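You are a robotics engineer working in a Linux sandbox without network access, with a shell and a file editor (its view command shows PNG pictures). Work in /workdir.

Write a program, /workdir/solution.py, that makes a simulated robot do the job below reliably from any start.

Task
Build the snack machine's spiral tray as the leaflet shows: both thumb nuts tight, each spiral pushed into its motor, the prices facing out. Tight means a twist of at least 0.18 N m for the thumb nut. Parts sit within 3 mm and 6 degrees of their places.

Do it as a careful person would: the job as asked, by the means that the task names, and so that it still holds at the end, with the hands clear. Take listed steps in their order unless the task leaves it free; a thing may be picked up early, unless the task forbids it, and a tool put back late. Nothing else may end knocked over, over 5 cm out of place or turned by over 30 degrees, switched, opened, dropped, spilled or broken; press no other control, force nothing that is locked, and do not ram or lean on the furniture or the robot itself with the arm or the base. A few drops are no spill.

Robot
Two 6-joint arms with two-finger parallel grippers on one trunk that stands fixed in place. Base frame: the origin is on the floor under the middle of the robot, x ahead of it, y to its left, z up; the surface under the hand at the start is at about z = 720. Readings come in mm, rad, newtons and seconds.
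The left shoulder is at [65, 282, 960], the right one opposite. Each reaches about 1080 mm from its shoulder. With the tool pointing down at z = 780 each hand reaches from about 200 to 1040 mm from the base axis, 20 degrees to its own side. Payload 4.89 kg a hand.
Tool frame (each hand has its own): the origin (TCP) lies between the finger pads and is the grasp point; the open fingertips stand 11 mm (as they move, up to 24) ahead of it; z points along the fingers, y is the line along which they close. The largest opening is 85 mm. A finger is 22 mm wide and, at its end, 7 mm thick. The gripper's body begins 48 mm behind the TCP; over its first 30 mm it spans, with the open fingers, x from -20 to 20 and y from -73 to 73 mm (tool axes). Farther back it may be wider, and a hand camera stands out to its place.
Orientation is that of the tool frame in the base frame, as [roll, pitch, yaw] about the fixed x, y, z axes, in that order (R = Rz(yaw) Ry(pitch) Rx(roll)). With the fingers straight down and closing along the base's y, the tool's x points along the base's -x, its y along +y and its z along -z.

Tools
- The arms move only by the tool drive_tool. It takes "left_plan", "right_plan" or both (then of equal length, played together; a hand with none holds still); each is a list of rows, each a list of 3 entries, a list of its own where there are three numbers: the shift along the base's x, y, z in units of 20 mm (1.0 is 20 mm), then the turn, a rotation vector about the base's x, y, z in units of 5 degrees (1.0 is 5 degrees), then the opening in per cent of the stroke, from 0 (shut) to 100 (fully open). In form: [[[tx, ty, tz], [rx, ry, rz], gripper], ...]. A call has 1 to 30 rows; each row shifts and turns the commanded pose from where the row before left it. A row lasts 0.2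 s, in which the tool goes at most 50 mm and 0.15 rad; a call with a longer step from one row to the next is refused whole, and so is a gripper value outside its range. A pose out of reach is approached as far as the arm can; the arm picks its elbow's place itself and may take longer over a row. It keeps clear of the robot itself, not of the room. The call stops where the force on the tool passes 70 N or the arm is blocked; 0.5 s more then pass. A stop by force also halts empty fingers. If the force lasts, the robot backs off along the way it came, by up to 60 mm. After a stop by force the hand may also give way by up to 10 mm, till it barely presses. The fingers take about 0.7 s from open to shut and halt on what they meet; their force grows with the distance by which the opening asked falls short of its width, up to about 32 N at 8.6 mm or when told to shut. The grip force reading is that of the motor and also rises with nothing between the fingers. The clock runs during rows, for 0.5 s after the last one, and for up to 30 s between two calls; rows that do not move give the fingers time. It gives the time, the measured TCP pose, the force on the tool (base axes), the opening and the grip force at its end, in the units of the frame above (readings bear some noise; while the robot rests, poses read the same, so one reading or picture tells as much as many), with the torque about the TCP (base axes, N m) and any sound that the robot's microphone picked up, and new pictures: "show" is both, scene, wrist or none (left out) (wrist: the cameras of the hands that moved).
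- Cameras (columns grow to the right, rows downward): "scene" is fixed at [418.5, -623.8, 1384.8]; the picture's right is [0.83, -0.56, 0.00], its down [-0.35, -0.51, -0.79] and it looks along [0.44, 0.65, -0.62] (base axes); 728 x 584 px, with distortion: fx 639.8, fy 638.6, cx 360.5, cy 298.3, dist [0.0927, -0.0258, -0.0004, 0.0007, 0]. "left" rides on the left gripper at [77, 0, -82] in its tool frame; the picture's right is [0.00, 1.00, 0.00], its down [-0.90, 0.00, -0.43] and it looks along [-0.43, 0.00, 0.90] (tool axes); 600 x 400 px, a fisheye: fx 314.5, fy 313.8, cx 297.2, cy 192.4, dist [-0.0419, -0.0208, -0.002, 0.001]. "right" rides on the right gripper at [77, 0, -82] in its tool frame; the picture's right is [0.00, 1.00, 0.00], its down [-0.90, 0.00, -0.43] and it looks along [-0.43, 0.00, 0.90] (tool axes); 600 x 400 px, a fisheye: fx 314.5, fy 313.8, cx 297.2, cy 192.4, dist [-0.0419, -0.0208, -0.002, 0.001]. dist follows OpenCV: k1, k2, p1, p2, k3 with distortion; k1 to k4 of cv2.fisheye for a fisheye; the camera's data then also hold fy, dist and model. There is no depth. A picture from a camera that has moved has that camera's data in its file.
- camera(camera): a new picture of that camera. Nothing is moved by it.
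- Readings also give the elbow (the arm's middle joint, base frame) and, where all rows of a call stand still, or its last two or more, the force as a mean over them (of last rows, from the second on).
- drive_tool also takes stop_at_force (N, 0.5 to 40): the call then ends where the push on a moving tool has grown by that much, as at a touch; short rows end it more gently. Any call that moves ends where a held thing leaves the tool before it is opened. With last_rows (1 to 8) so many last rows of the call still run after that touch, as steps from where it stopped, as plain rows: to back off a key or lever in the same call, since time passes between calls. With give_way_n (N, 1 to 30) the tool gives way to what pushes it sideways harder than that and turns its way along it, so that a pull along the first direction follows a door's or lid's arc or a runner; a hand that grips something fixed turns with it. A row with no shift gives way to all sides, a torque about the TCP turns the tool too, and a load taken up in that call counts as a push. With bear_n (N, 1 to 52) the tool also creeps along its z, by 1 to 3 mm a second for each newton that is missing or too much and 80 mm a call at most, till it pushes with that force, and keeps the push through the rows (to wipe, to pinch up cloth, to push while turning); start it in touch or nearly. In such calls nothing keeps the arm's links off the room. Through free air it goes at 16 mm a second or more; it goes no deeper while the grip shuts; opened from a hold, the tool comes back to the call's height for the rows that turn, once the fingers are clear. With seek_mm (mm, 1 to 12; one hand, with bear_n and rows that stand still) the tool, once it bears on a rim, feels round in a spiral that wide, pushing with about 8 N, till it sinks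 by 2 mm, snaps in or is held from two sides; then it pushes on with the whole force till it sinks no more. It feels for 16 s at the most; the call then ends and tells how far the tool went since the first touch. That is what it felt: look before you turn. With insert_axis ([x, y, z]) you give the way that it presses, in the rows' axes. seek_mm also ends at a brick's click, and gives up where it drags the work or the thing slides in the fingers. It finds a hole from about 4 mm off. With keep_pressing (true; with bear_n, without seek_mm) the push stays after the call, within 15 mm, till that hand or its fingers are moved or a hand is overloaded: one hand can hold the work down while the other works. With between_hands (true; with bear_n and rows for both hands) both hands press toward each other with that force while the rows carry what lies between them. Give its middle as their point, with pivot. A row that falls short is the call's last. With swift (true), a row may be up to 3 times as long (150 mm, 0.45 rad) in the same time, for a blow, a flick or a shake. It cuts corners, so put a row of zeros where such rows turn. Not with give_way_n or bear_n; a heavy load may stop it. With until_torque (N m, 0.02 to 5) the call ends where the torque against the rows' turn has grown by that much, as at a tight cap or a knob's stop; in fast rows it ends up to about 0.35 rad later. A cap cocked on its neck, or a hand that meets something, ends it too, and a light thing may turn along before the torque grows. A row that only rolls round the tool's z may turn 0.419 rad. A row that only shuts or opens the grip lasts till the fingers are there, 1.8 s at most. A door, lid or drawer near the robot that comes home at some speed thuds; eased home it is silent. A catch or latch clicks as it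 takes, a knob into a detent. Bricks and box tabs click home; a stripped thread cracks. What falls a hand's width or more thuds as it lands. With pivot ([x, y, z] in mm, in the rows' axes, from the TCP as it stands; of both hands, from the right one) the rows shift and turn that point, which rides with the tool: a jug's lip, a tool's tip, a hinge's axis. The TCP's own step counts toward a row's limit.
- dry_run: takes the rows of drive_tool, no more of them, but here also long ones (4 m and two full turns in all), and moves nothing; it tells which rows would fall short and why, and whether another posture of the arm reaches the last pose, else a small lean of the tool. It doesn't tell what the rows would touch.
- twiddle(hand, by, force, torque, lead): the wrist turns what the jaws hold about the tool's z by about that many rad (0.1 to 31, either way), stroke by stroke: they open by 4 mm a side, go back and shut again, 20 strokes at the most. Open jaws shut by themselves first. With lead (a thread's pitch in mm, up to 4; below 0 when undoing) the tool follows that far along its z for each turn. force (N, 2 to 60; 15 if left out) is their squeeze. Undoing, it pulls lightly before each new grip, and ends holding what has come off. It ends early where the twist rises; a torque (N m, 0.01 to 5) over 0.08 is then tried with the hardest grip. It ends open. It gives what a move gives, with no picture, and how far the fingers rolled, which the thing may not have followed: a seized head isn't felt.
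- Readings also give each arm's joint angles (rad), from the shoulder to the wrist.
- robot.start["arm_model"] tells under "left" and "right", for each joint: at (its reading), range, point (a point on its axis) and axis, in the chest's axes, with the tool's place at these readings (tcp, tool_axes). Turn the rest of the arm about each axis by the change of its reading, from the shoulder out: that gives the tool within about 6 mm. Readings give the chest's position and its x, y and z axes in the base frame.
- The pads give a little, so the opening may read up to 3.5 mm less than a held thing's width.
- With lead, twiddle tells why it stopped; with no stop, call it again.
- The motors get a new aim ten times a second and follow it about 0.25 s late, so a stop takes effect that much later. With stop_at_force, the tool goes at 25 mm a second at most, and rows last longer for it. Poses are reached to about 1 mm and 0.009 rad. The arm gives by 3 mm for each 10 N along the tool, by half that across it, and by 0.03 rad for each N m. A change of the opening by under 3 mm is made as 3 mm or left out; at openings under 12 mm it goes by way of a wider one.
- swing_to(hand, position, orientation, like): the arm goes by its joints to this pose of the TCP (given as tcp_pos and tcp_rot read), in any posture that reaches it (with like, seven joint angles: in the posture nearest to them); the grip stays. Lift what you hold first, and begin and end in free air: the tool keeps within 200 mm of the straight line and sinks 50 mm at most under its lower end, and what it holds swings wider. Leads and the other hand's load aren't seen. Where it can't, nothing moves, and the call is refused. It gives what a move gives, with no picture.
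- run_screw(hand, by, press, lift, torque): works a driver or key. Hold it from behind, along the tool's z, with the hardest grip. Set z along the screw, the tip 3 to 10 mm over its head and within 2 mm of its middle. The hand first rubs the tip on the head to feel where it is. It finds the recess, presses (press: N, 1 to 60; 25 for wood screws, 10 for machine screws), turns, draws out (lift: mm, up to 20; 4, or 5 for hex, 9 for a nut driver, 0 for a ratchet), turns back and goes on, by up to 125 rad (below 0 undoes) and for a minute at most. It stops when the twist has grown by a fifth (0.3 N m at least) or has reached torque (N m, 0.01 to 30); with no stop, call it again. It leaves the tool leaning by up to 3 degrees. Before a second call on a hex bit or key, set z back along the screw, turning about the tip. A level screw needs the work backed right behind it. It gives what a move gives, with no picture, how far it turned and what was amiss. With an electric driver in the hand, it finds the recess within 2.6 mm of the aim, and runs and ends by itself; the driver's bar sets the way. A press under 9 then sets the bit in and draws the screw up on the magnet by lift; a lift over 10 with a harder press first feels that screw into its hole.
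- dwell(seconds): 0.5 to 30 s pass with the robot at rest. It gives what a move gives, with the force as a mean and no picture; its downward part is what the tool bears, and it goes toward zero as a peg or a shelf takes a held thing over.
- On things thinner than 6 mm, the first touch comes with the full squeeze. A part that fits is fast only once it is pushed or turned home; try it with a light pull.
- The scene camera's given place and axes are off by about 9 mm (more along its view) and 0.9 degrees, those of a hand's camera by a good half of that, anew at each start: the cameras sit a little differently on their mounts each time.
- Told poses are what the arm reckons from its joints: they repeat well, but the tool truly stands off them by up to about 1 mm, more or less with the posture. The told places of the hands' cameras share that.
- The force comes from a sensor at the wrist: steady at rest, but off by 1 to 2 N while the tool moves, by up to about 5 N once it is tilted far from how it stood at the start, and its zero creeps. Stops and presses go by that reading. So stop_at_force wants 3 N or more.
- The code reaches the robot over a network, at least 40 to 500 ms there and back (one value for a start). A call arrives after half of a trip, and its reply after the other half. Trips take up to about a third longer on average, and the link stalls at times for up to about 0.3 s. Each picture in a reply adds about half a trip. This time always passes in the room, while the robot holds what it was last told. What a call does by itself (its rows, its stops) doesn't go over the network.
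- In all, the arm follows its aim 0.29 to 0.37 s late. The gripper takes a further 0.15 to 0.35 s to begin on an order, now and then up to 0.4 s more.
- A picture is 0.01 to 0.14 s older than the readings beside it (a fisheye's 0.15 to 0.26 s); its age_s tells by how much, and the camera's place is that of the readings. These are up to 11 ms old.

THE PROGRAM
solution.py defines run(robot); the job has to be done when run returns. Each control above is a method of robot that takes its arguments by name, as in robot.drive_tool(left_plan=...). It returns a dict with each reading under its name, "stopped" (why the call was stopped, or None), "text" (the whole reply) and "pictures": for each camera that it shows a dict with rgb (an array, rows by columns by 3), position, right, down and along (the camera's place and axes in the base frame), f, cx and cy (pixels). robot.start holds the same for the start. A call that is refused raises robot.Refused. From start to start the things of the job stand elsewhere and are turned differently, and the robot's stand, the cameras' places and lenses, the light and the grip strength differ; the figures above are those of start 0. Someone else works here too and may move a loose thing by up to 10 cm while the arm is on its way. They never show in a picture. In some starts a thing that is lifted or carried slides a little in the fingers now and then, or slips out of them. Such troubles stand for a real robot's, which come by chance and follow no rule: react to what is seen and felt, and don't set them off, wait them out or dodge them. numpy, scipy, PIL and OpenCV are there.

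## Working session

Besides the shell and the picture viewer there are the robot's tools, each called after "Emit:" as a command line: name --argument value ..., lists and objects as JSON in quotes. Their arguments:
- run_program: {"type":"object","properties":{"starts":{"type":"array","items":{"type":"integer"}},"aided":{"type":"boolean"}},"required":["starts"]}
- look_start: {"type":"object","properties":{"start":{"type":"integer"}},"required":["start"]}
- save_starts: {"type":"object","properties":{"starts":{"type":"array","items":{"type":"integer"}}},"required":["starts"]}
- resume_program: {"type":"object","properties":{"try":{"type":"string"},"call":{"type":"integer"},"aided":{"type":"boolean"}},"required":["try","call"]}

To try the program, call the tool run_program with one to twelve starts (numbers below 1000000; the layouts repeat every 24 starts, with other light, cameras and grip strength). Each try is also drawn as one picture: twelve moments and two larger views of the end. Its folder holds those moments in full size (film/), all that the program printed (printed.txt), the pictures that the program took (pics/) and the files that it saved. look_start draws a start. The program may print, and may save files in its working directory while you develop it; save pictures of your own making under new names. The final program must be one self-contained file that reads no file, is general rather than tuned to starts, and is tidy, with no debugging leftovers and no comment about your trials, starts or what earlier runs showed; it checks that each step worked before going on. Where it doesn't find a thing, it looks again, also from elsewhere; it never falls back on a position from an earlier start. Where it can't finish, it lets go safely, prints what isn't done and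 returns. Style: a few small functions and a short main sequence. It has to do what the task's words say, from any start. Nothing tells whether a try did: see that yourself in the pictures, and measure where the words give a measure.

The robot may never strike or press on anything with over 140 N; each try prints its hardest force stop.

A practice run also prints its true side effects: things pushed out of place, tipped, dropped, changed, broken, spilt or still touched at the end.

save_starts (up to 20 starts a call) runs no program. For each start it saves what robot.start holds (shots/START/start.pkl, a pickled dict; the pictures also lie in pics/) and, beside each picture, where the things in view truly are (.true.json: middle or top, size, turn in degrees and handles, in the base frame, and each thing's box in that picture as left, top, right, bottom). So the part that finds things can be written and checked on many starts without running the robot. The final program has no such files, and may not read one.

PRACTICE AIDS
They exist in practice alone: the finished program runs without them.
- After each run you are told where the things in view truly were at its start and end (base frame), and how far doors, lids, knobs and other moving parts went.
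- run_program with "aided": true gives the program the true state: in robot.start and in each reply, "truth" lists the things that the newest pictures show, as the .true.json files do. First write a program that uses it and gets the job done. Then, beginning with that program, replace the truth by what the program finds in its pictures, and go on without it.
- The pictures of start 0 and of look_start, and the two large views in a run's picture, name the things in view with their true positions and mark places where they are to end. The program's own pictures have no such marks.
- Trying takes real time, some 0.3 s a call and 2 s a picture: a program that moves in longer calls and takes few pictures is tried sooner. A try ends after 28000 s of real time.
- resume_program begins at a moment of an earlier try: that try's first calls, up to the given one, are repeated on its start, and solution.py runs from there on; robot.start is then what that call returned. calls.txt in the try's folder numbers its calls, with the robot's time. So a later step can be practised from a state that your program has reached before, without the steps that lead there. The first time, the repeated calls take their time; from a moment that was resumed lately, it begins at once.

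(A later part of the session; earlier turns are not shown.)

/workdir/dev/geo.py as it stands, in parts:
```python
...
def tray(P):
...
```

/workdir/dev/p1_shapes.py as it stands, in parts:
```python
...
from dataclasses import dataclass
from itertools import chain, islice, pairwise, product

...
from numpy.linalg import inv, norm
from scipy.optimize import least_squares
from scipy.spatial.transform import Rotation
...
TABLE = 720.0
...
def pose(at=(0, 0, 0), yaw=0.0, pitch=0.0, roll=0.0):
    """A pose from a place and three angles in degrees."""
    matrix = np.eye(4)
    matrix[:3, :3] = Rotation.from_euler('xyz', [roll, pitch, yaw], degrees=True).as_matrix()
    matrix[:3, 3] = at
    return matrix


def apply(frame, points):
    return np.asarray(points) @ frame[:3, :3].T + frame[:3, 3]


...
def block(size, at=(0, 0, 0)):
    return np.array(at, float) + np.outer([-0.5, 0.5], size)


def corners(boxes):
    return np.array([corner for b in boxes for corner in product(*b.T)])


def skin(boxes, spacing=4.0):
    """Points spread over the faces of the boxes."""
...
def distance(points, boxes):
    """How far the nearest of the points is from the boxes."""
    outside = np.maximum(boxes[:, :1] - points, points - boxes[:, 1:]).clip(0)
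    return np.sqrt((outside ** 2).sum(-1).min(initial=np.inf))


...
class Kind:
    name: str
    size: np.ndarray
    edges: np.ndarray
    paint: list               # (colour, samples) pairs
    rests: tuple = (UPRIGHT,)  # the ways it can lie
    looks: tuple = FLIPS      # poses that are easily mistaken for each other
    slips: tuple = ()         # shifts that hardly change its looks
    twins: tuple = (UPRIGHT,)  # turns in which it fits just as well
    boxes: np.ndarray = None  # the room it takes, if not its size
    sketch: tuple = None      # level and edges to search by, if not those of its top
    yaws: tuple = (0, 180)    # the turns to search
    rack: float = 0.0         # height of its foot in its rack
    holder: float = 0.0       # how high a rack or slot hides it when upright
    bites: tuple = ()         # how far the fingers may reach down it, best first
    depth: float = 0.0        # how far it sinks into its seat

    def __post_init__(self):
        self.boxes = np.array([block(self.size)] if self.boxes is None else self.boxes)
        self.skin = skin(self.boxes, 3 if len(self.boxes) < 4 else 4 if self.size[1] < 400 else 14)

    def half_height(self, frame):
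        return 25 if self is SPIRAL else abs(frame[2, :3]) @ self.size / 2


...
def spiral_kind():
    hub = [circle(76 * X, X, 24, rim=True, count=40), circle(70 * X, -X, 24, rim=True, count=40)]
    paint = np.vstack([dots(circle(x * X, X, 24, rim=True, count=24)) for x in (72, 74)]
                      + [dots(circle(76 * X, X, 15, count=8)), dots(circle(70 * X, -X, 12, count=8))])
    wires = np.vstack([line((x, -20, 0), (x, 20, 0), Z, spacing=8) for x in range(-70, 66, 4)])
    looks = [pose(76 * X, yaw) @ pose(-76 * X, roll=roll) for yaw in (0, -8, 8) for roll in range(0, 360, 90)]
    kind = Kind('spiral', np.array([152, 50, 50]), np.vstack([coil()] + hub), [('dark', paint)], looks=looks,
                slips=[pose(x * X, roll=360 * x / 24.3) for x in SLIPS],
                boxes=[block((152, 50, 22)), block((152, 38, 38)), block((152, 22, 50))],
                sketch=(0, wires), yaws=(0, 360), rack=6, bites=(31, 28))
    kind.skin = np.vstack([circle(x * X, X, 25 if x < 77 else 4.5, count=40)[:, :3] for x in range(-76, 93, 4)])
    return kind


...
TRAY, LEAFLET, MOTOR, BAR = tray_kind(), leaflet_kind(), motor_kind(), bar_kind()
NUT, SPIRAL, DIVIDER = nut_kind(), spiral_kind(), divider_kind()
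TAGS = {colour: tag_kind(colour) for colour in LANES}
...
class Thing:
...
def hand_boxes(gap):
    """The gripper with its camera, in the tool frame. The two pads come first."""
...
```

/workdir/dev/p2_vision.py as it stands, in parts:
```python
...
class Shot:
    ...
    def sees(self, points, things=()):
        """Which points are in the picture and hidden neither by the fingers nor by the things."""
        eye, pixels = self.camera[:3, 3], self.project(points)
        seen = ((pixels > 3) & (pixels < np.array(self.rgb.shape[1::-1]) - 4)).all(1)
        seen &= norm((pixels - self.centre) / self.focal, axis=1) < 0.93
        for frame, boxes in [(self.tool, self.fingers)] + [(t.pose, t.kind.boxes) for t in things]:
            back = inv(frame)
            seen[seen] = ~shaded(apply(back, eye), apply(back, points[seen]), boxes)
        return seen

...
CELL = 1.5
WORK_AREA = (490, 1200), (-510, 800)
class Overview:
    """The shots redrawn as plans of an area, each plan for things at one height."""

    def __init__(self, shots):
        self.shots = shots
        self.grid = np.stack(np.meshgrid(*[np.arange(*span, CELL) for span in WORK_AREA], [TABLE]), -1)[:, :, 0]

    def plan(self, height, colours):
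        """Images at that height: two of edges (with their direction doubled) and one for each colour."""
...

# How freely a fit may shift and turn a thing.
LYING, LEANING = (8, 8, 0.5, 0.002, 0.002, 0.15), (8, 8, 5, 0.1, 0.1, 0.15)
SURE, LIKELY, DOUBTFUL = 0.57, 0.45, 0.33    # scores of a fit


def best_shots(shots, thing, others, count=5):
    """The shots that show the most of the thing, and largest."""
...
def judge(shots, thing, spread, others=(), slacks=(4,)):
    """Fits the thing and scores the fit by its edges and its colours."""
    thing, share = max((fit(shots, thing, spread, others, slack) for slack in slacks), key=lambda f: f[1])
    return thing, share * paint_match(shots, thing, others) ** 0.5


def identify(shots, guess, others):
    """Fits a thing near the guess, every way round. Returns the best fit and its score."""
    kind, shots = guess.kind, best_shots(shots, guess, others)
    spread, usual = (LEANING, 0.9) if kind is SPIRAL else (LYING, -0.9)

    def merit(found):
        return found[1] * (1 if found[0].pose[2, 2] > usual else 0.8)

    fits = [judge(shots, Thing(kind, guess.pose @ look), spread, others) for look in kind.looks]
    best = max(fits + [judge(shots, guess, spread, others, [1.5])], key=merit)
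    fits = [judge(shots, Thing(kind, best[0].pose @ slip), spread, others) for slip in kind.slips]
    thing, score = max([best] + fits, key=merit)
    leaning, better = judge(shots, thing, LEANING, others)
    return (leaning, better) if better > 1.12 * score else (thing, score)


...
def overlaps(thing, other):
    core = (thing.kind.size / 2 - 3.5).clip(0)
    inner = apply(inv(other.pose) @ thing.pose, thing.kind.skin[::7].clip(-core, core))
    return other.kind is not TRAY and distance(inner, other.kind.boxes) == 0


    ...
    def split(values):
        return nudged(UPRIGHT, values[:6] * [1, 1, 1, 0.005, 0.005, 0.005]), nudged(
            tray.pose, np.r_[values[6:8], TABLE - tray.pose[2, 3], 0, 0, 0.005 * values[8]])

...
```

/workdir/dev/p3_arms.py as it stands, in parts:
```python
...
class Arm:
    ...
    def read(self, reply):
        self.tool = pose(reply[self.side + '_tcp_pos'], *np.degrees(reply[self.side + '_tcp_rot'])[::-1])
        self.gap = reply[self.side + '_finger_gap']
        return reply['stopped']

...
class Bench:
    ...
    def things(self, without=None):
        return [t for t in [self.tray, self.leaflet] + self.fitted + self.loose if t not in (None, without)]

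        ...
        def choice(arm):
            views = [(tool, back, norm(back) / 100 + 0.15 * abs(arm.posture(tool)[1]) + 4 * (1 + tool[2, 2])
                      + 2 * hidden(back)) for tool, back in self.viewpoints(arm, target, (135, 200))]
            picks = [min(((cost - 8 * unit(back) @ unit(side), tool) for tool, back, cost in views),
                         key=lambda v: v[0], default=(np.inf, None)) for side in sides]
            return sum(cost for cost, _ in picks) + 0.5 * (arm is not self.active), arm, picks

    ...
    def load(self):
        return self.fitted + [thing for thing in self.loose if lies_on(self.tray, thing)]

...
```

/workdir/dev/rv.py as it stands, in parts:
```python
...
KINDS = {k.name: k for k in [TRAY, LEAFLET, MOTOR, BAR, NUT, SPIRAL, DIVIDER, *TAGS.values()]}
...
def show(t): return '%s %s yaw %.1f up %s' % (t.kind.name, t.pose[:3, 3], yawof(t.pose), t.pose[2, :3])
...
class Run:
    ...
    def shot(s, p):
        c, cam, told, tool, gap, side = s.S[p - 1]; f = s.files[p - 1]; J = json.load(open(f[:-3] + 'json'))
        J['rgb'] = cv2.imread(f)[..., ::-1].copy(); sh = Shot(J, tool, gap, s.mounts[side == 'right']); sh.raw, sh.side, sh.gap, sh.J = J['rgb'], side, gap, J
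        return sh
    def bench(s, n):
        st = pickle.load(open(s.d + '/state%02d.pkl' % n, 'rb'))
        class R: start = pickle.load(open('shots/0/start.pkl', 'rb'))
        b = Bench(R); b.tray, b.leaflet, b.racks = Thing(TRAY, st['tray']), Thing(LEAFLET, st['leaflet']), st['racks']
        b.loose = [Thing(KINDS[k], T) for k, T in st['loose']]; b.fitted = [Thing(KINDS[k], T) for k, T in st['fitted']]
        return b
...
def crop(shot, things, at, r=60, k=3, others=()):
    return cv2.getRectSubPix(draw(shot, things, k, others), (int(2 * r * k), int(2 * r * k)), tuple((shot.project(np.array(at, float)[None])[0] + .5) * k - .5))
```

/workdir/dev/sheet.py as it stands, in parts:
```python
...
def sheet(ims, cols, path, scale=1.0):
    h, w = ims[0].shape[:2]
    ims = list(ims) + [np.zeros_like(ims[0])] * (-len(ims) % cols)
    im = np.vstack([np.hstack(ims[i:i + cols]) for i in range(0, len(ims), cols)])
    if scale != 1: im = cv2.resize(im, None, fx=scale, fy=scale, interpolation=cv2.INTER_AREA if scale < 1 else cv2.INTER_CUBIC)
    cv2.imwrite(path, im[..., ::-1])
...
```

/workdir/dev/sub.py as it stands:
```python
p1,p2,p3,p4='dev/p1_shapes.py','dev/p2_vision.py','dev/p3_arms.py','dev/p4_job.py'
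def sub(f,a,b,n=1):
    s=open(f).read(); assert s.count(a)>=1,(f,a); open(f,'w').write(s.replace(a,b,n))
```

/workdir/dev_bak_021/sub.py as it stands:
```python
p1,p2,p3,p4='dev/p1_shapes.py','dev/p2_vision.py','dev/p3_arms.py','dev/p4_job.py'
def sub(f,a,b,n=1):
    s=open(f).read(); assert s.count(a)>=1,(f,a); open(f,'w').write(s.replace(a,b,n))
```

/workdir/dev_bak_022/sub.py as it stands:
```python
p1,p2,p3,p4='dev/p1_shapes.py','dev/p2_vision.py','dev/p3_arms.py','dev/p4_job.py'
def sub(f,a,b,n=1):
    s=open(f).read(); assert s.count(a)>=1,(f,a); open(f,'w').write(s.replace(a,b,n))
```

```bash
cd /workdir; python - <<'E'
exec(open('dev/sub.py').read())
sub(p2,'''    def __init__(self, shots):
        self.shots = shots
        self.grid = np.stack(np.meshgrid(*[np.arange(*span, CELL) for span in WORK_AREA], [TABLE]), -1)[:, :, 0]
''','''    def __init__(self, shots, area=WORK_AREA):
        self.shots = shots
        self.grid = np.stack(np.meshgrid(*[np.arange(*span, CELL) for span in area], [TABLE]), -1)[:, :, 0]
''')
sub(p2,'''

# How freely a fit may shift and turn a thing.''','''

class Volume:
    """Plans of the room round a place, one above the other, to find a thing that lies anyhow."""
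    VOXEL = np.array([CELL, CELL, 3])

    def __init__(self, shots, kind, around, reach, others):
        half = reach + norm(kind.size) / 2
        view = Overview(shots, np.add.outer(around[:2], (-half, half)))
        self.kind, self.origin, self.lows = kind, view.grid[0, 0], np.r_[around[:2] - reach, TABLE]
        self.images = np.stack([view.plan(h, [c for c, _ in kind.paint]).T for h in range(0, 120, 3)], 2)
        self.spans = np.array([2 * reach, 2 * reach, 100])
        known = np.zeros(self.images.shape[:3], bool)
        for other in others:
            known[self.cells(apply(other.pose, other.kind.skin))] = other.kind not in (TRAY, SPIRAL)
        self.images[binary_dilation(known, iterations=2)] = 0

    def cells(self, points):
        index = np.rint((points - self.origin) / self.VOXEL).astype(int).clip(0, np.array(self.images.shape[:3]) - 1)
        return index[..., 0], index[..., 1], index[..., 2]

    def scores(self, images, places, turns):
        """How well the thing's upper edges and faces match the images in each of these poses."""
        def turned(vectors):
            return (turns.reshape(-1, 3) @ vectors.T).reshape(len(turns), 3, -1).transpose(0, 2, 1)

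        edges = self.kind.edges[::len(self.kind.edges) // 60 + 1]
        found, along = images[self.cells(places[:, None] + turned(edges[:, :3]))], turned(edges[:, 3:6])
        upper = turns[:, 2] @ (edges[:, 6:9] + edges[:, 9:12]).T > -0.3
        match = found[..., 0] * (along[..., 1] ** 2 - along[..., 0] ** 2) - 2 * found[..., 1] * along[..., 0] * along[..., 1]
        score, painted, seen = (match * upper).sum(1) / upper.sum(1), 0, 1
        for layer, (_, samples) in enumerate(self.kind.paint, 2):
            samples = samples[::len(samples) // 24 + 1]
            upper = (turns[:, 2] @ samples[:, 3:].T + 0.3).clip(0)
            painted += (images[(*self.cells(places[:, None] + turned(samples[:, :3])), layer)] * upper).sum(1)
            seen += upper.sum(1)
        sunk = TABLE + abs(turns[:, 2]) @ self.kind.size / 2 - places[:, 2]
        return score + 0.5 * painted / seen - 0.03 * (sunk - 2).clip(0)

    def guesses(self):
        """The poses to which many random ones have climbed, the likeliest first."""
        chance, count = np.random.default_rng(0), 30000
        places = self.lows + self.spans * chance.random((count, 3))
        turns, length = Rotation.random(count, chance).as_matrix(), norm(self.kind.size) / 2
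        for blur, count, rounds in ((6, 2500, 25), (3, 600, 40), (1.5, 150, 40)):
            images = gaussian_filter(self.images, (*blur / self.VOXEL, 0)) * np.where(np.arange(self.images.shape[3]) < 2, blur / 2 + 0.5, 1).astype(np.float32)
            scores = self.scores(images, places, turns)
            best = np.argsort(-scores)[:count]
            places, turns, scores = places[best], turns[best], scores[best]
            for _ in range(rounds):
                steps = blur * chance.normal(size=(count, 6)) * chance.choice([0, 0.5, 1.5], (count, 6))
                trial = places + steps[:, :3], turns @ Rotation.from_rotvec(steps[:, 3:] / self.levers).as_matrix()
                new = self.scores(images, *trial)
                up = new > scores
                places[up], turns[up], scores[up] = trial[0][up], trial[1][up], new[up]
        found = []
        for i in np.argsort(-scores):
            frame = pose(places[i])
            frame[:3, :3] = turns[i]
            points = apply(frame, corners([block(self.kind.size)]))
            if all(norm(points[:, None] - other, axis=2).min(1).max() > 8 for other in found):
                found.append(points)
                yield Thing(self.kind, frame), scores[i]

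    @property
    def levers(self):
        return np.sqrt((self.kind.size ** 2).sum() - self.kind.size ** 2) / 2


# How freely a fit may shift and turn a thing.''')
sub(p1,'from scipy.optimize','from scipy.ndimage import binary_dilation, gaussian_filter\nfrom scipy.optimize')
E
cat > dev/t_search.py <<'E'
exec(open('dev/rv.py').read())
import re
def vec(s): return np.array([float(x) for x in s.split()])
def samples():
    R=Run('023_start26'); b=Run('022_start26').bench(11); L=open(R.d+'/printed.txt').read().split('\n'); out=[]
    for i,l in enumerate(L):
        if m:=re.search(r'p(\d+) lost (.*)\[(.*)\]',l):
            p=int(m[1]); k=KINDS[m[2]]; at=vec(m[3])
            j=max(q for q in range(i) if ' examine ' in L[q]); src=vec(re.search(r'\[(.*?)\]',L[j])[1])
            b.loose=[t for t in b.loose if norm(t.pose[:3,3]-src)>6]
            out.append((R,list(range(p+1,p+5)),k,at,list(b.things())))
    R=Run('022_start38'); b=R.bench(14); b.loose=[t for t in b.loose if 'blue' not in t.kind.name]
    p=int([re.search(r' p(\d+) ',l)[1] for l in open(R.d+'/printed.txt') if ' survey' in l and int(l.split()[0])>1590][0])
    out.append((R,list(range(p-3,p+1)),TAGS['blue'],np.array([600,270,740.]),b.things()))
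    R=Run('022_start9'); b=R.bench(12)
    out.append((R,[159,160],DIVIDER,apply(b.tray.pose,(-12,0,32)),b.things()))
    R=Run('022_start26'); b=R.bench(12)
    out.append((R,[127,128],DIVIDER,apply(b.tray.pose,(-12,0,32)),[t for t in b.things() if t.kind is not DIVIDER or t in b.fitted]))
    return out
if __name__=='__main__':
    ims=[]; S=samples()
    for n in (map(int,sys.argv[1:]) if sys.argv[1:] else range(len(S))):
        R,ps,k,at,others=S[n]
        shots=[R.shot(p) for p in ps]; t0=time.time()
        V=Volume(shots,k,at,110,others); t1=time.time()
        G=list(islice(V.guesses(),12)); t2=time.time(); F=[]
        for g,s in G:
            g=judge(shots,g,LEANING,others)[0]
            F.append(identify(shots,g,others))
        i=int(np.argmax([f[1] for f in F]))
        print(n,show(F[i][0]),'rank',i,'vol',np.array([s for _,s in G[:6]]),'fit',np.array([f[1] for f in F]),'%.0f %.0f %.0f s'%(t1-t0,t2-t1,time.time()-t2))
        ims+=[crop(s,[F[i][0]],F[i][0].pose[:3,3],100,1.5,others) for s in (shots[0],shots[-1])]
    sheet(ims+[ims[0]*0]*(-len(ims)%6),6,'/tmp/s.png')
E
python dev/t_search.py
```

```text
0 divider [ 635.82 -169.5   753.31] yaw 75.2 up [ 0.   -0.01  1.  ] rank 5 vol [0.98 0.97 0.97 0.96 0.95 0.94] fit [0.53 0.31 0.43 0.46 0.64 0.66 0.6  0.32 0.31 0.57 0.46 0.45] 1 1 4 s
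1 divider [697.84  37.94 740.62] yaw 173.4 up [-0.05 -0.84 -0.55] rank 3 vol [0.87 0.85 0.84 0.79 0.78 0.76] fit [0.57 0.46 0.53 0.58 0.35 0.29 0.35 0.46 0.23 0.29 0.3  0.23] 1 1 3 s
2 divider [644.16 -58.15 721.24] yaw 174.1 up [ 0.01  1.   -0.03] rank 6 vol [1.09 1.05 1.04 1.03 1.02 1.01] fit [0.67 0.57 0.63 0.63 0.64 0.59 0.68 0.35 0.61 0.62 0.49 0.22] 1 1 3 s
3 blue tag [892.74 -99.45 743.2 ] yaw -16.9 up [-0.03  0.01  1.  ] rank 0 vol [0.89 0.83 0.82 0.81 0.8  0.79] fit [0.53 0.44 0.28 0.28 0.22 0.08 0.29 0.22 0.13 0.09 0.08 0.11] 1 1 3 s
4 purple tag [ 903.98 -189.91  748.67] yaw -16.2 up [0.26 0.2  0.94] rank 8 vol [0.83 0.82 0.8  0.8  0.79 0.79] fit [0.46 0.12 0.11 0.14 0.08 0.28 0.1  0.11 0.7  0.17 0.22 0.18] 1 1 3 s
5 orange tag [598.48  93.64 746.89] yaw -7.3 up [-0.01 -0.22  0.98] rank 1 vol [0.86 0.85 0.83 0.81 0.81 0.81] fit [0.22 0.55 0.17 0.55 0.22 0.12 0.19 0.55 0.12 0.22 0.24 0.2 ] 1 1 3 s
6 green tag [ 931.39 -110.42  742.42] yaw 164.5 up [-0.01 -0.02 -1.  ] rank 9 vol [0.86 0.83 0.82 0.82 0.81 0.8 ] fit [0.22 0.16 0.16 0.19 0.17 0.2  0.19 0.24 0.18 0.29 0.26 0.13] 1 1 3 s
7 blue tag [619.87 244.23 734.92] yaw -1.5 up [ 0.97  0.08 -0.23] rank 2 vol [0.91 0.89 0.89 0.87 0.87 0.85] fit [0.15 0.15 0.6  0.13 0.15 0.17 0.16 0.12 0.12 0.13 0.13 0.13] 1 1 3 s
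8 divider [723.43 230.25 760.6 ] yaw 6.8 up [ 0.13  0.01 -0.99] rank 3 vol [1.1  1.02 0.99 0.97 0.95 0.95] fit [0.49 0.39 0.33 0.67 0.3  0.32 0.34 0.33 0.32 0.52 0.34 0.45] 1 1 2 s
9 divider [705.03 120.08 760.54] yaw -6.8 up [ 0.14  0.   -0.99] rank 4 vol [0.96 0.92 0.92 0.89 0.89 0.88] fit [0.49 0.46 0.48 0.28 0.68 0.28 0.34 0.33 0.39 0.26 0.4  0.37] 1 1 2 s
```

View /tmp/s.png

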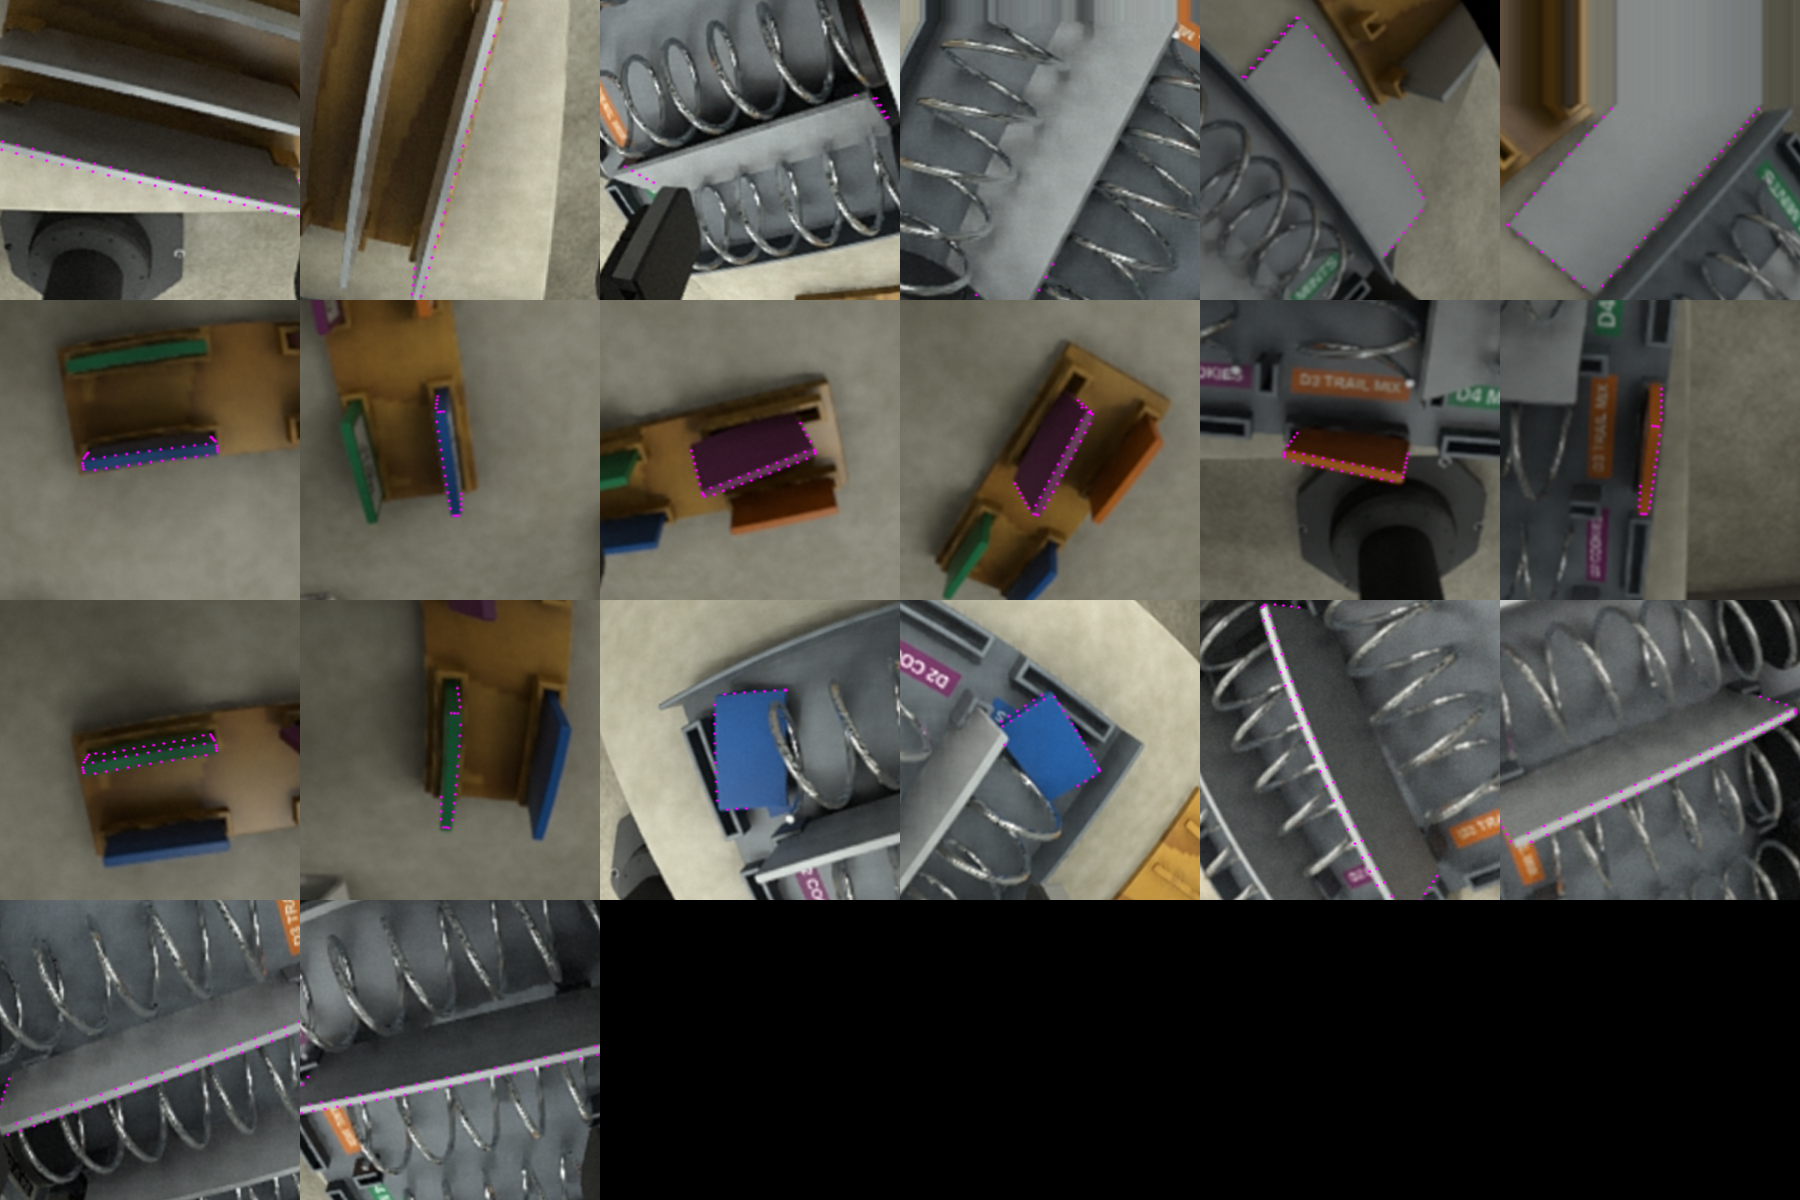

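```bash
cd /workdir; python - <<'E'
import pickle
s=pickle.load(open('shots/0/start.pkl','rb'))
print([j['range'] for j in s['arm_model']['left']['joints']] if 'joints' in s['arm_model']['left'] else s['arm_model']['left'])
E
python - <<'E'
exec(open('dev/sub.py').read())
import re
# ---------- shapes
sub(p1,'from itertools import','from functools import cache\nfrom itertools import')
sub(p1,'''    boxes: np.ndarray = None  # the room it takes, if not its size
''','''    boxes: np.ndarray = None  # the room it takes, if not its size
    opaque: np.ndarray = None  # the room that hides what is behind it, if not all that it takes
''')
sub(p1,'''        self.skin = skin(self.boxes, 3''','''        self.opaque = self.boxes if self.opaque is None else np.array(self.opaque)
        self.skin = skin(self.boxes, 3''')
sub(p1,'''                sketch=(0, wires), yaws''','''                opaque=[block((6, 42, 42), 73 * X)], sketch=(0, wires), yaws''')
s=open(p1).read()
s+='''

@cache
def hand_kind(gap):
    return Kind('hand', np.array([150, 400, 220]), None, [], boxes=hand_boxes(gap))
'''
open(p1,'w').write(s)
sub(p2,'[(t.pose, t.kind.boxes) for t in things]','[(t.pose, t.kind.opaque) for t in things]')
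# ---------- vision: the search
s=open(p2).read(); a=s.index('class Volume:'); b=s.index('# How freely a fit may shift and turn a thing.')
s=s[:a]+'''class Volume:
    """Plans of the room round a thing, one above the other, to find it however it lies."""
    VOXEL = np.array([CELL, CELL, 3])

    def __init__(self, shots, thing, reach, others):
        self.kind, middle, half = thing.kind, thing.pose[:2, 3], reach + norm(thing.kind.size) / 2
        self.room = np.r_[middle - reach, TABLE], np.r_[middle + reach, TABLE + 100]
        view, colours = Overview(shots, np.add.outer(middle, (-half, half))), [c for c, _ in self.kind.paint]
        self.images = np.stack([view.plan(height, colours).T for height in range(0, 120, 3)], 2)
        self.origin, known = view.grid[0, 0], np.zeros(self.images.shape[:3], bool)
        for other in others[1:]:
            known[self.cells(apply(other.pose, other.kind.skin))] |= other.kind is not SPIRAL
        self.images[binary_dilation(known)] = 0

    def cells(self, points):
        index = np.rint((points - self.origin) / self.VOXEL).astype(int)
        return tuple(np.moveaxis(index.clip(0, np.array(self.images.shape[:3]) - 1), -1, 0))

    def scores(self, images, places, turns):
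        """How well the upper edges and faces of the thing match the images in each of these poses."""
        def under(samples):
            return images[self.cells(places[:, None] + samples[:, :3] @ turns.transpose(0, 2, 1))]

        edges = self.kind.edges[::len(self.kind.edges) // 60 + 1]
        along = (turns[:, 0] + 1j * turns[:, 1]) @ edges[:, 3:6].T
        match = -(under(edges)[..., :2] @ [1, -1j] * along ** 2).real
        upper = turns[:, 2] @ (edges[:, 6:9] + edges[:, 9:12]).T > -0.3
        score, painted, weight = (match * upper).sum(1) / upper.sum(1), 0, 1
        for layer, (_, samples) in enumerate(self.kind.paint, 2):
            samples = samples[::len(samples) // 24 + 1]
            upper = (turns[:, 2] @ samples[:, 3:].T + 0.3).clip(0)
            painted, weight = painted + (under(samples)[..., layer] * upper).sum(1), weight + upper.sum(1)
        sunk = TABLE - 2 + abs(turns[:, 2]) @ self.kind.size / 2 - places[:, 2]
        return score + 0.5 * painted / weight - 0.03 * sunk.clip(0)

    def climb(self):
        """Lets random poses climb up the scores, in ever sharper images. Returns them, the best first."""
        chance, size = np.random.default_rng(0), self.kind.size
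        places, turns = chance.uniform(*self.room, (40000, 3)), Rotation.random(40000, chance).as_matrix()
        levers = np.sqrt(size @ size - size ** 2) / 2
        for blur, count in ((6, 4000), (3, 1500), (1.5, 500)):
            images = gaussian_filter(self.images, (*blur / self.VOXEL, 0))
            images[..., :2] *= (blur + 1) / 2
            scores = self.scores(images, places, turns)
            places, turns, scores = (values[np.argsort(-scores)[:count]] for values in (places, turns, scores))
            for _ in range(60):
                steps = blur * chance.normal(size=(count, 6)) * chance.choice([0, 0.5, 1.5], (count, 6))
                trial = places + steps[:, :3], turns @ Rotation.from_rotvec(steps[:, 3:] / levers).as_matrix()
                trial += self.scores(images, *trial),
                better = trial[2] > scores
                places[better], turns[better], scores[better] = (values[better] for values in trial)
        return [np.block([[turns[i], places[i, :, None]], [0, 0, 0, 1]]) for i in np.argsort(-scores)]

    def guesses(self):
        """Yields the likeliest poses of the thing, each unlike those before it."""
        seen = []
        for frame in self.climb():
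            points = apply(frame, corners([block(self.kind.size)]))
            if all(norm(points[:, None] - other, axis=2).min(1).max() > 8 for other in seen):
                seen.append(points)
                yield Thing(self.kind, frame)


'''+s[b:]
open(p2,'w').write(s)
sub(p2,'''    return (leaning, better) if better > 1.12 * score else (thing, score)
''','''    return (leaning, better) if better > MARGIN * score else (thing, score)
''')
sub(p2,'''scores of a fit
''','''scores of a fit
MARGIN = 1.12    # by which a fit that is free to lean has to be better than one that is not
''')
sub(p2,'''    return other.kind is not TRAY and distance(inner, other.kind.boxes) == 0
''','''    inside = ((inner >= other.kind.boxes[:, :1]) & (inner <= other.kind.boxes[:, 1:])).all(2).any(0)
    return other.kind is not TRAY and inside.mean() > 0.1


def search(shots, thing, reach, others):
    """Looks for the thing in every pose within reach of where it was. Returns the best fit and its score."""
    fits = [(thing, 0.0)]
    for guess in islice(Volume(shots, thing, reach, others).guesses(), 25):
        guess = judge(best_shots(shots, guess, others), guess, LEANING, others)[0]
        fits.append(identify(shots, guess, others))
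    return max(fits, key=lambda f: f[1] * (not any(overlaps(f[0], other) for other in others)))
''')
E
cat > /tmp/a.py <<'E'
__name__='x'
exec(open('dev/t_search.py').read())
for n,(R,ps,k,at,others) in enumerate(samples()):
    t0=time.time(); t,s=search([R.shot(p) for p in ps],Thing(k,pose(at)),120,others); print(n,show(t),'%.2f %.0fs'%(s,time.time()-t0))
E
python /tmp/a.py
```

```text
{'at': [-0.03665, 0.04154, 0.0, 1.89072, 1.9319, 1.57097, -0.03665], 'range': [[-2.96706, 2.96706], [-1.65806, 1.95477], [0.0, 0.0], [0.03491, 2.86234], [-1.15192, 4.76475], [-2.96706, 2.96706], [-3.05433, 3.05433]], 'point': [[60.0, 420.0, 0.0], [65.1, 282.1, 0.0], [65.1, 282.1, 0.0], [77.9, 413.6, 424.6], [444.3, 427.1, 286.0], [449.0, 300.2, 286.0], [548.9, 303.9, 186.0]], 'axis': [[0.0, 0.0, -1.0], [-0.0366, 0.9993, 0.0], [0.0, 0.0, 0.0], [-0.0366, 0.9993, 0.0], [0.0366, -0.9993, 0.0], [0.9993, 0.0366, -0.0003], [0.0003, -0.0002, 1.0]], 'slides': [False, False, False, False, False, False, False], 'tcp': [548.8, 303.9, 43.9], 'tool_axes': [[-1.0, 0.0, 0.0003], [0.0, 1.0, 0.0002], [-0.0003, 0.0002, -1.0]]}
0 divider [ 635.8  -169.45  753.31] yaw 75.2 up [ 0. -0.  1.] 0.67 12s
1 divider [696.88  37.72 743.8 ] yaw 174.1 up [-0.   -0.75 -0.66] 0.70 11s
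2 divider [644.1  -58.25 721.3 ] yaw 174.2 up [ 0.01  1.   -0.02] 0.68 11s
3 blue tag [892.51 -99.91 743.1 ] yaw -17.2 up [-0.04 -0.04  1.  ] 0.63 12s
4 purple tag [ 903.93 -189.91  748.64] yaw -16.2 up [0.26 0.2  0.94] 0.69 13s
5 orange tag [598.44  93.62 746.93] yaw -7.3 up [-0.01 -0.22  0.98] 0.56 12s
6 green tag [ 943.09 -111.64  728.84] yaw 164.1 up [-0.31  0.01  0.95] 0.27 13s
7 blue tag [619.87 244.23 734.81] yaw -1.7 up [ 0.97  0.08 -0.23] 0.62 12s
8 divider [723.42 230.19 760.6 ] yaw -173.2 up [-0.13 -0.01 -0.99] 0.66 9s
9 divider [705.25 124.06 760.7 ] yaw -6.8 up [ 0.13 -0.15 -0.98] 0.68 8s
```

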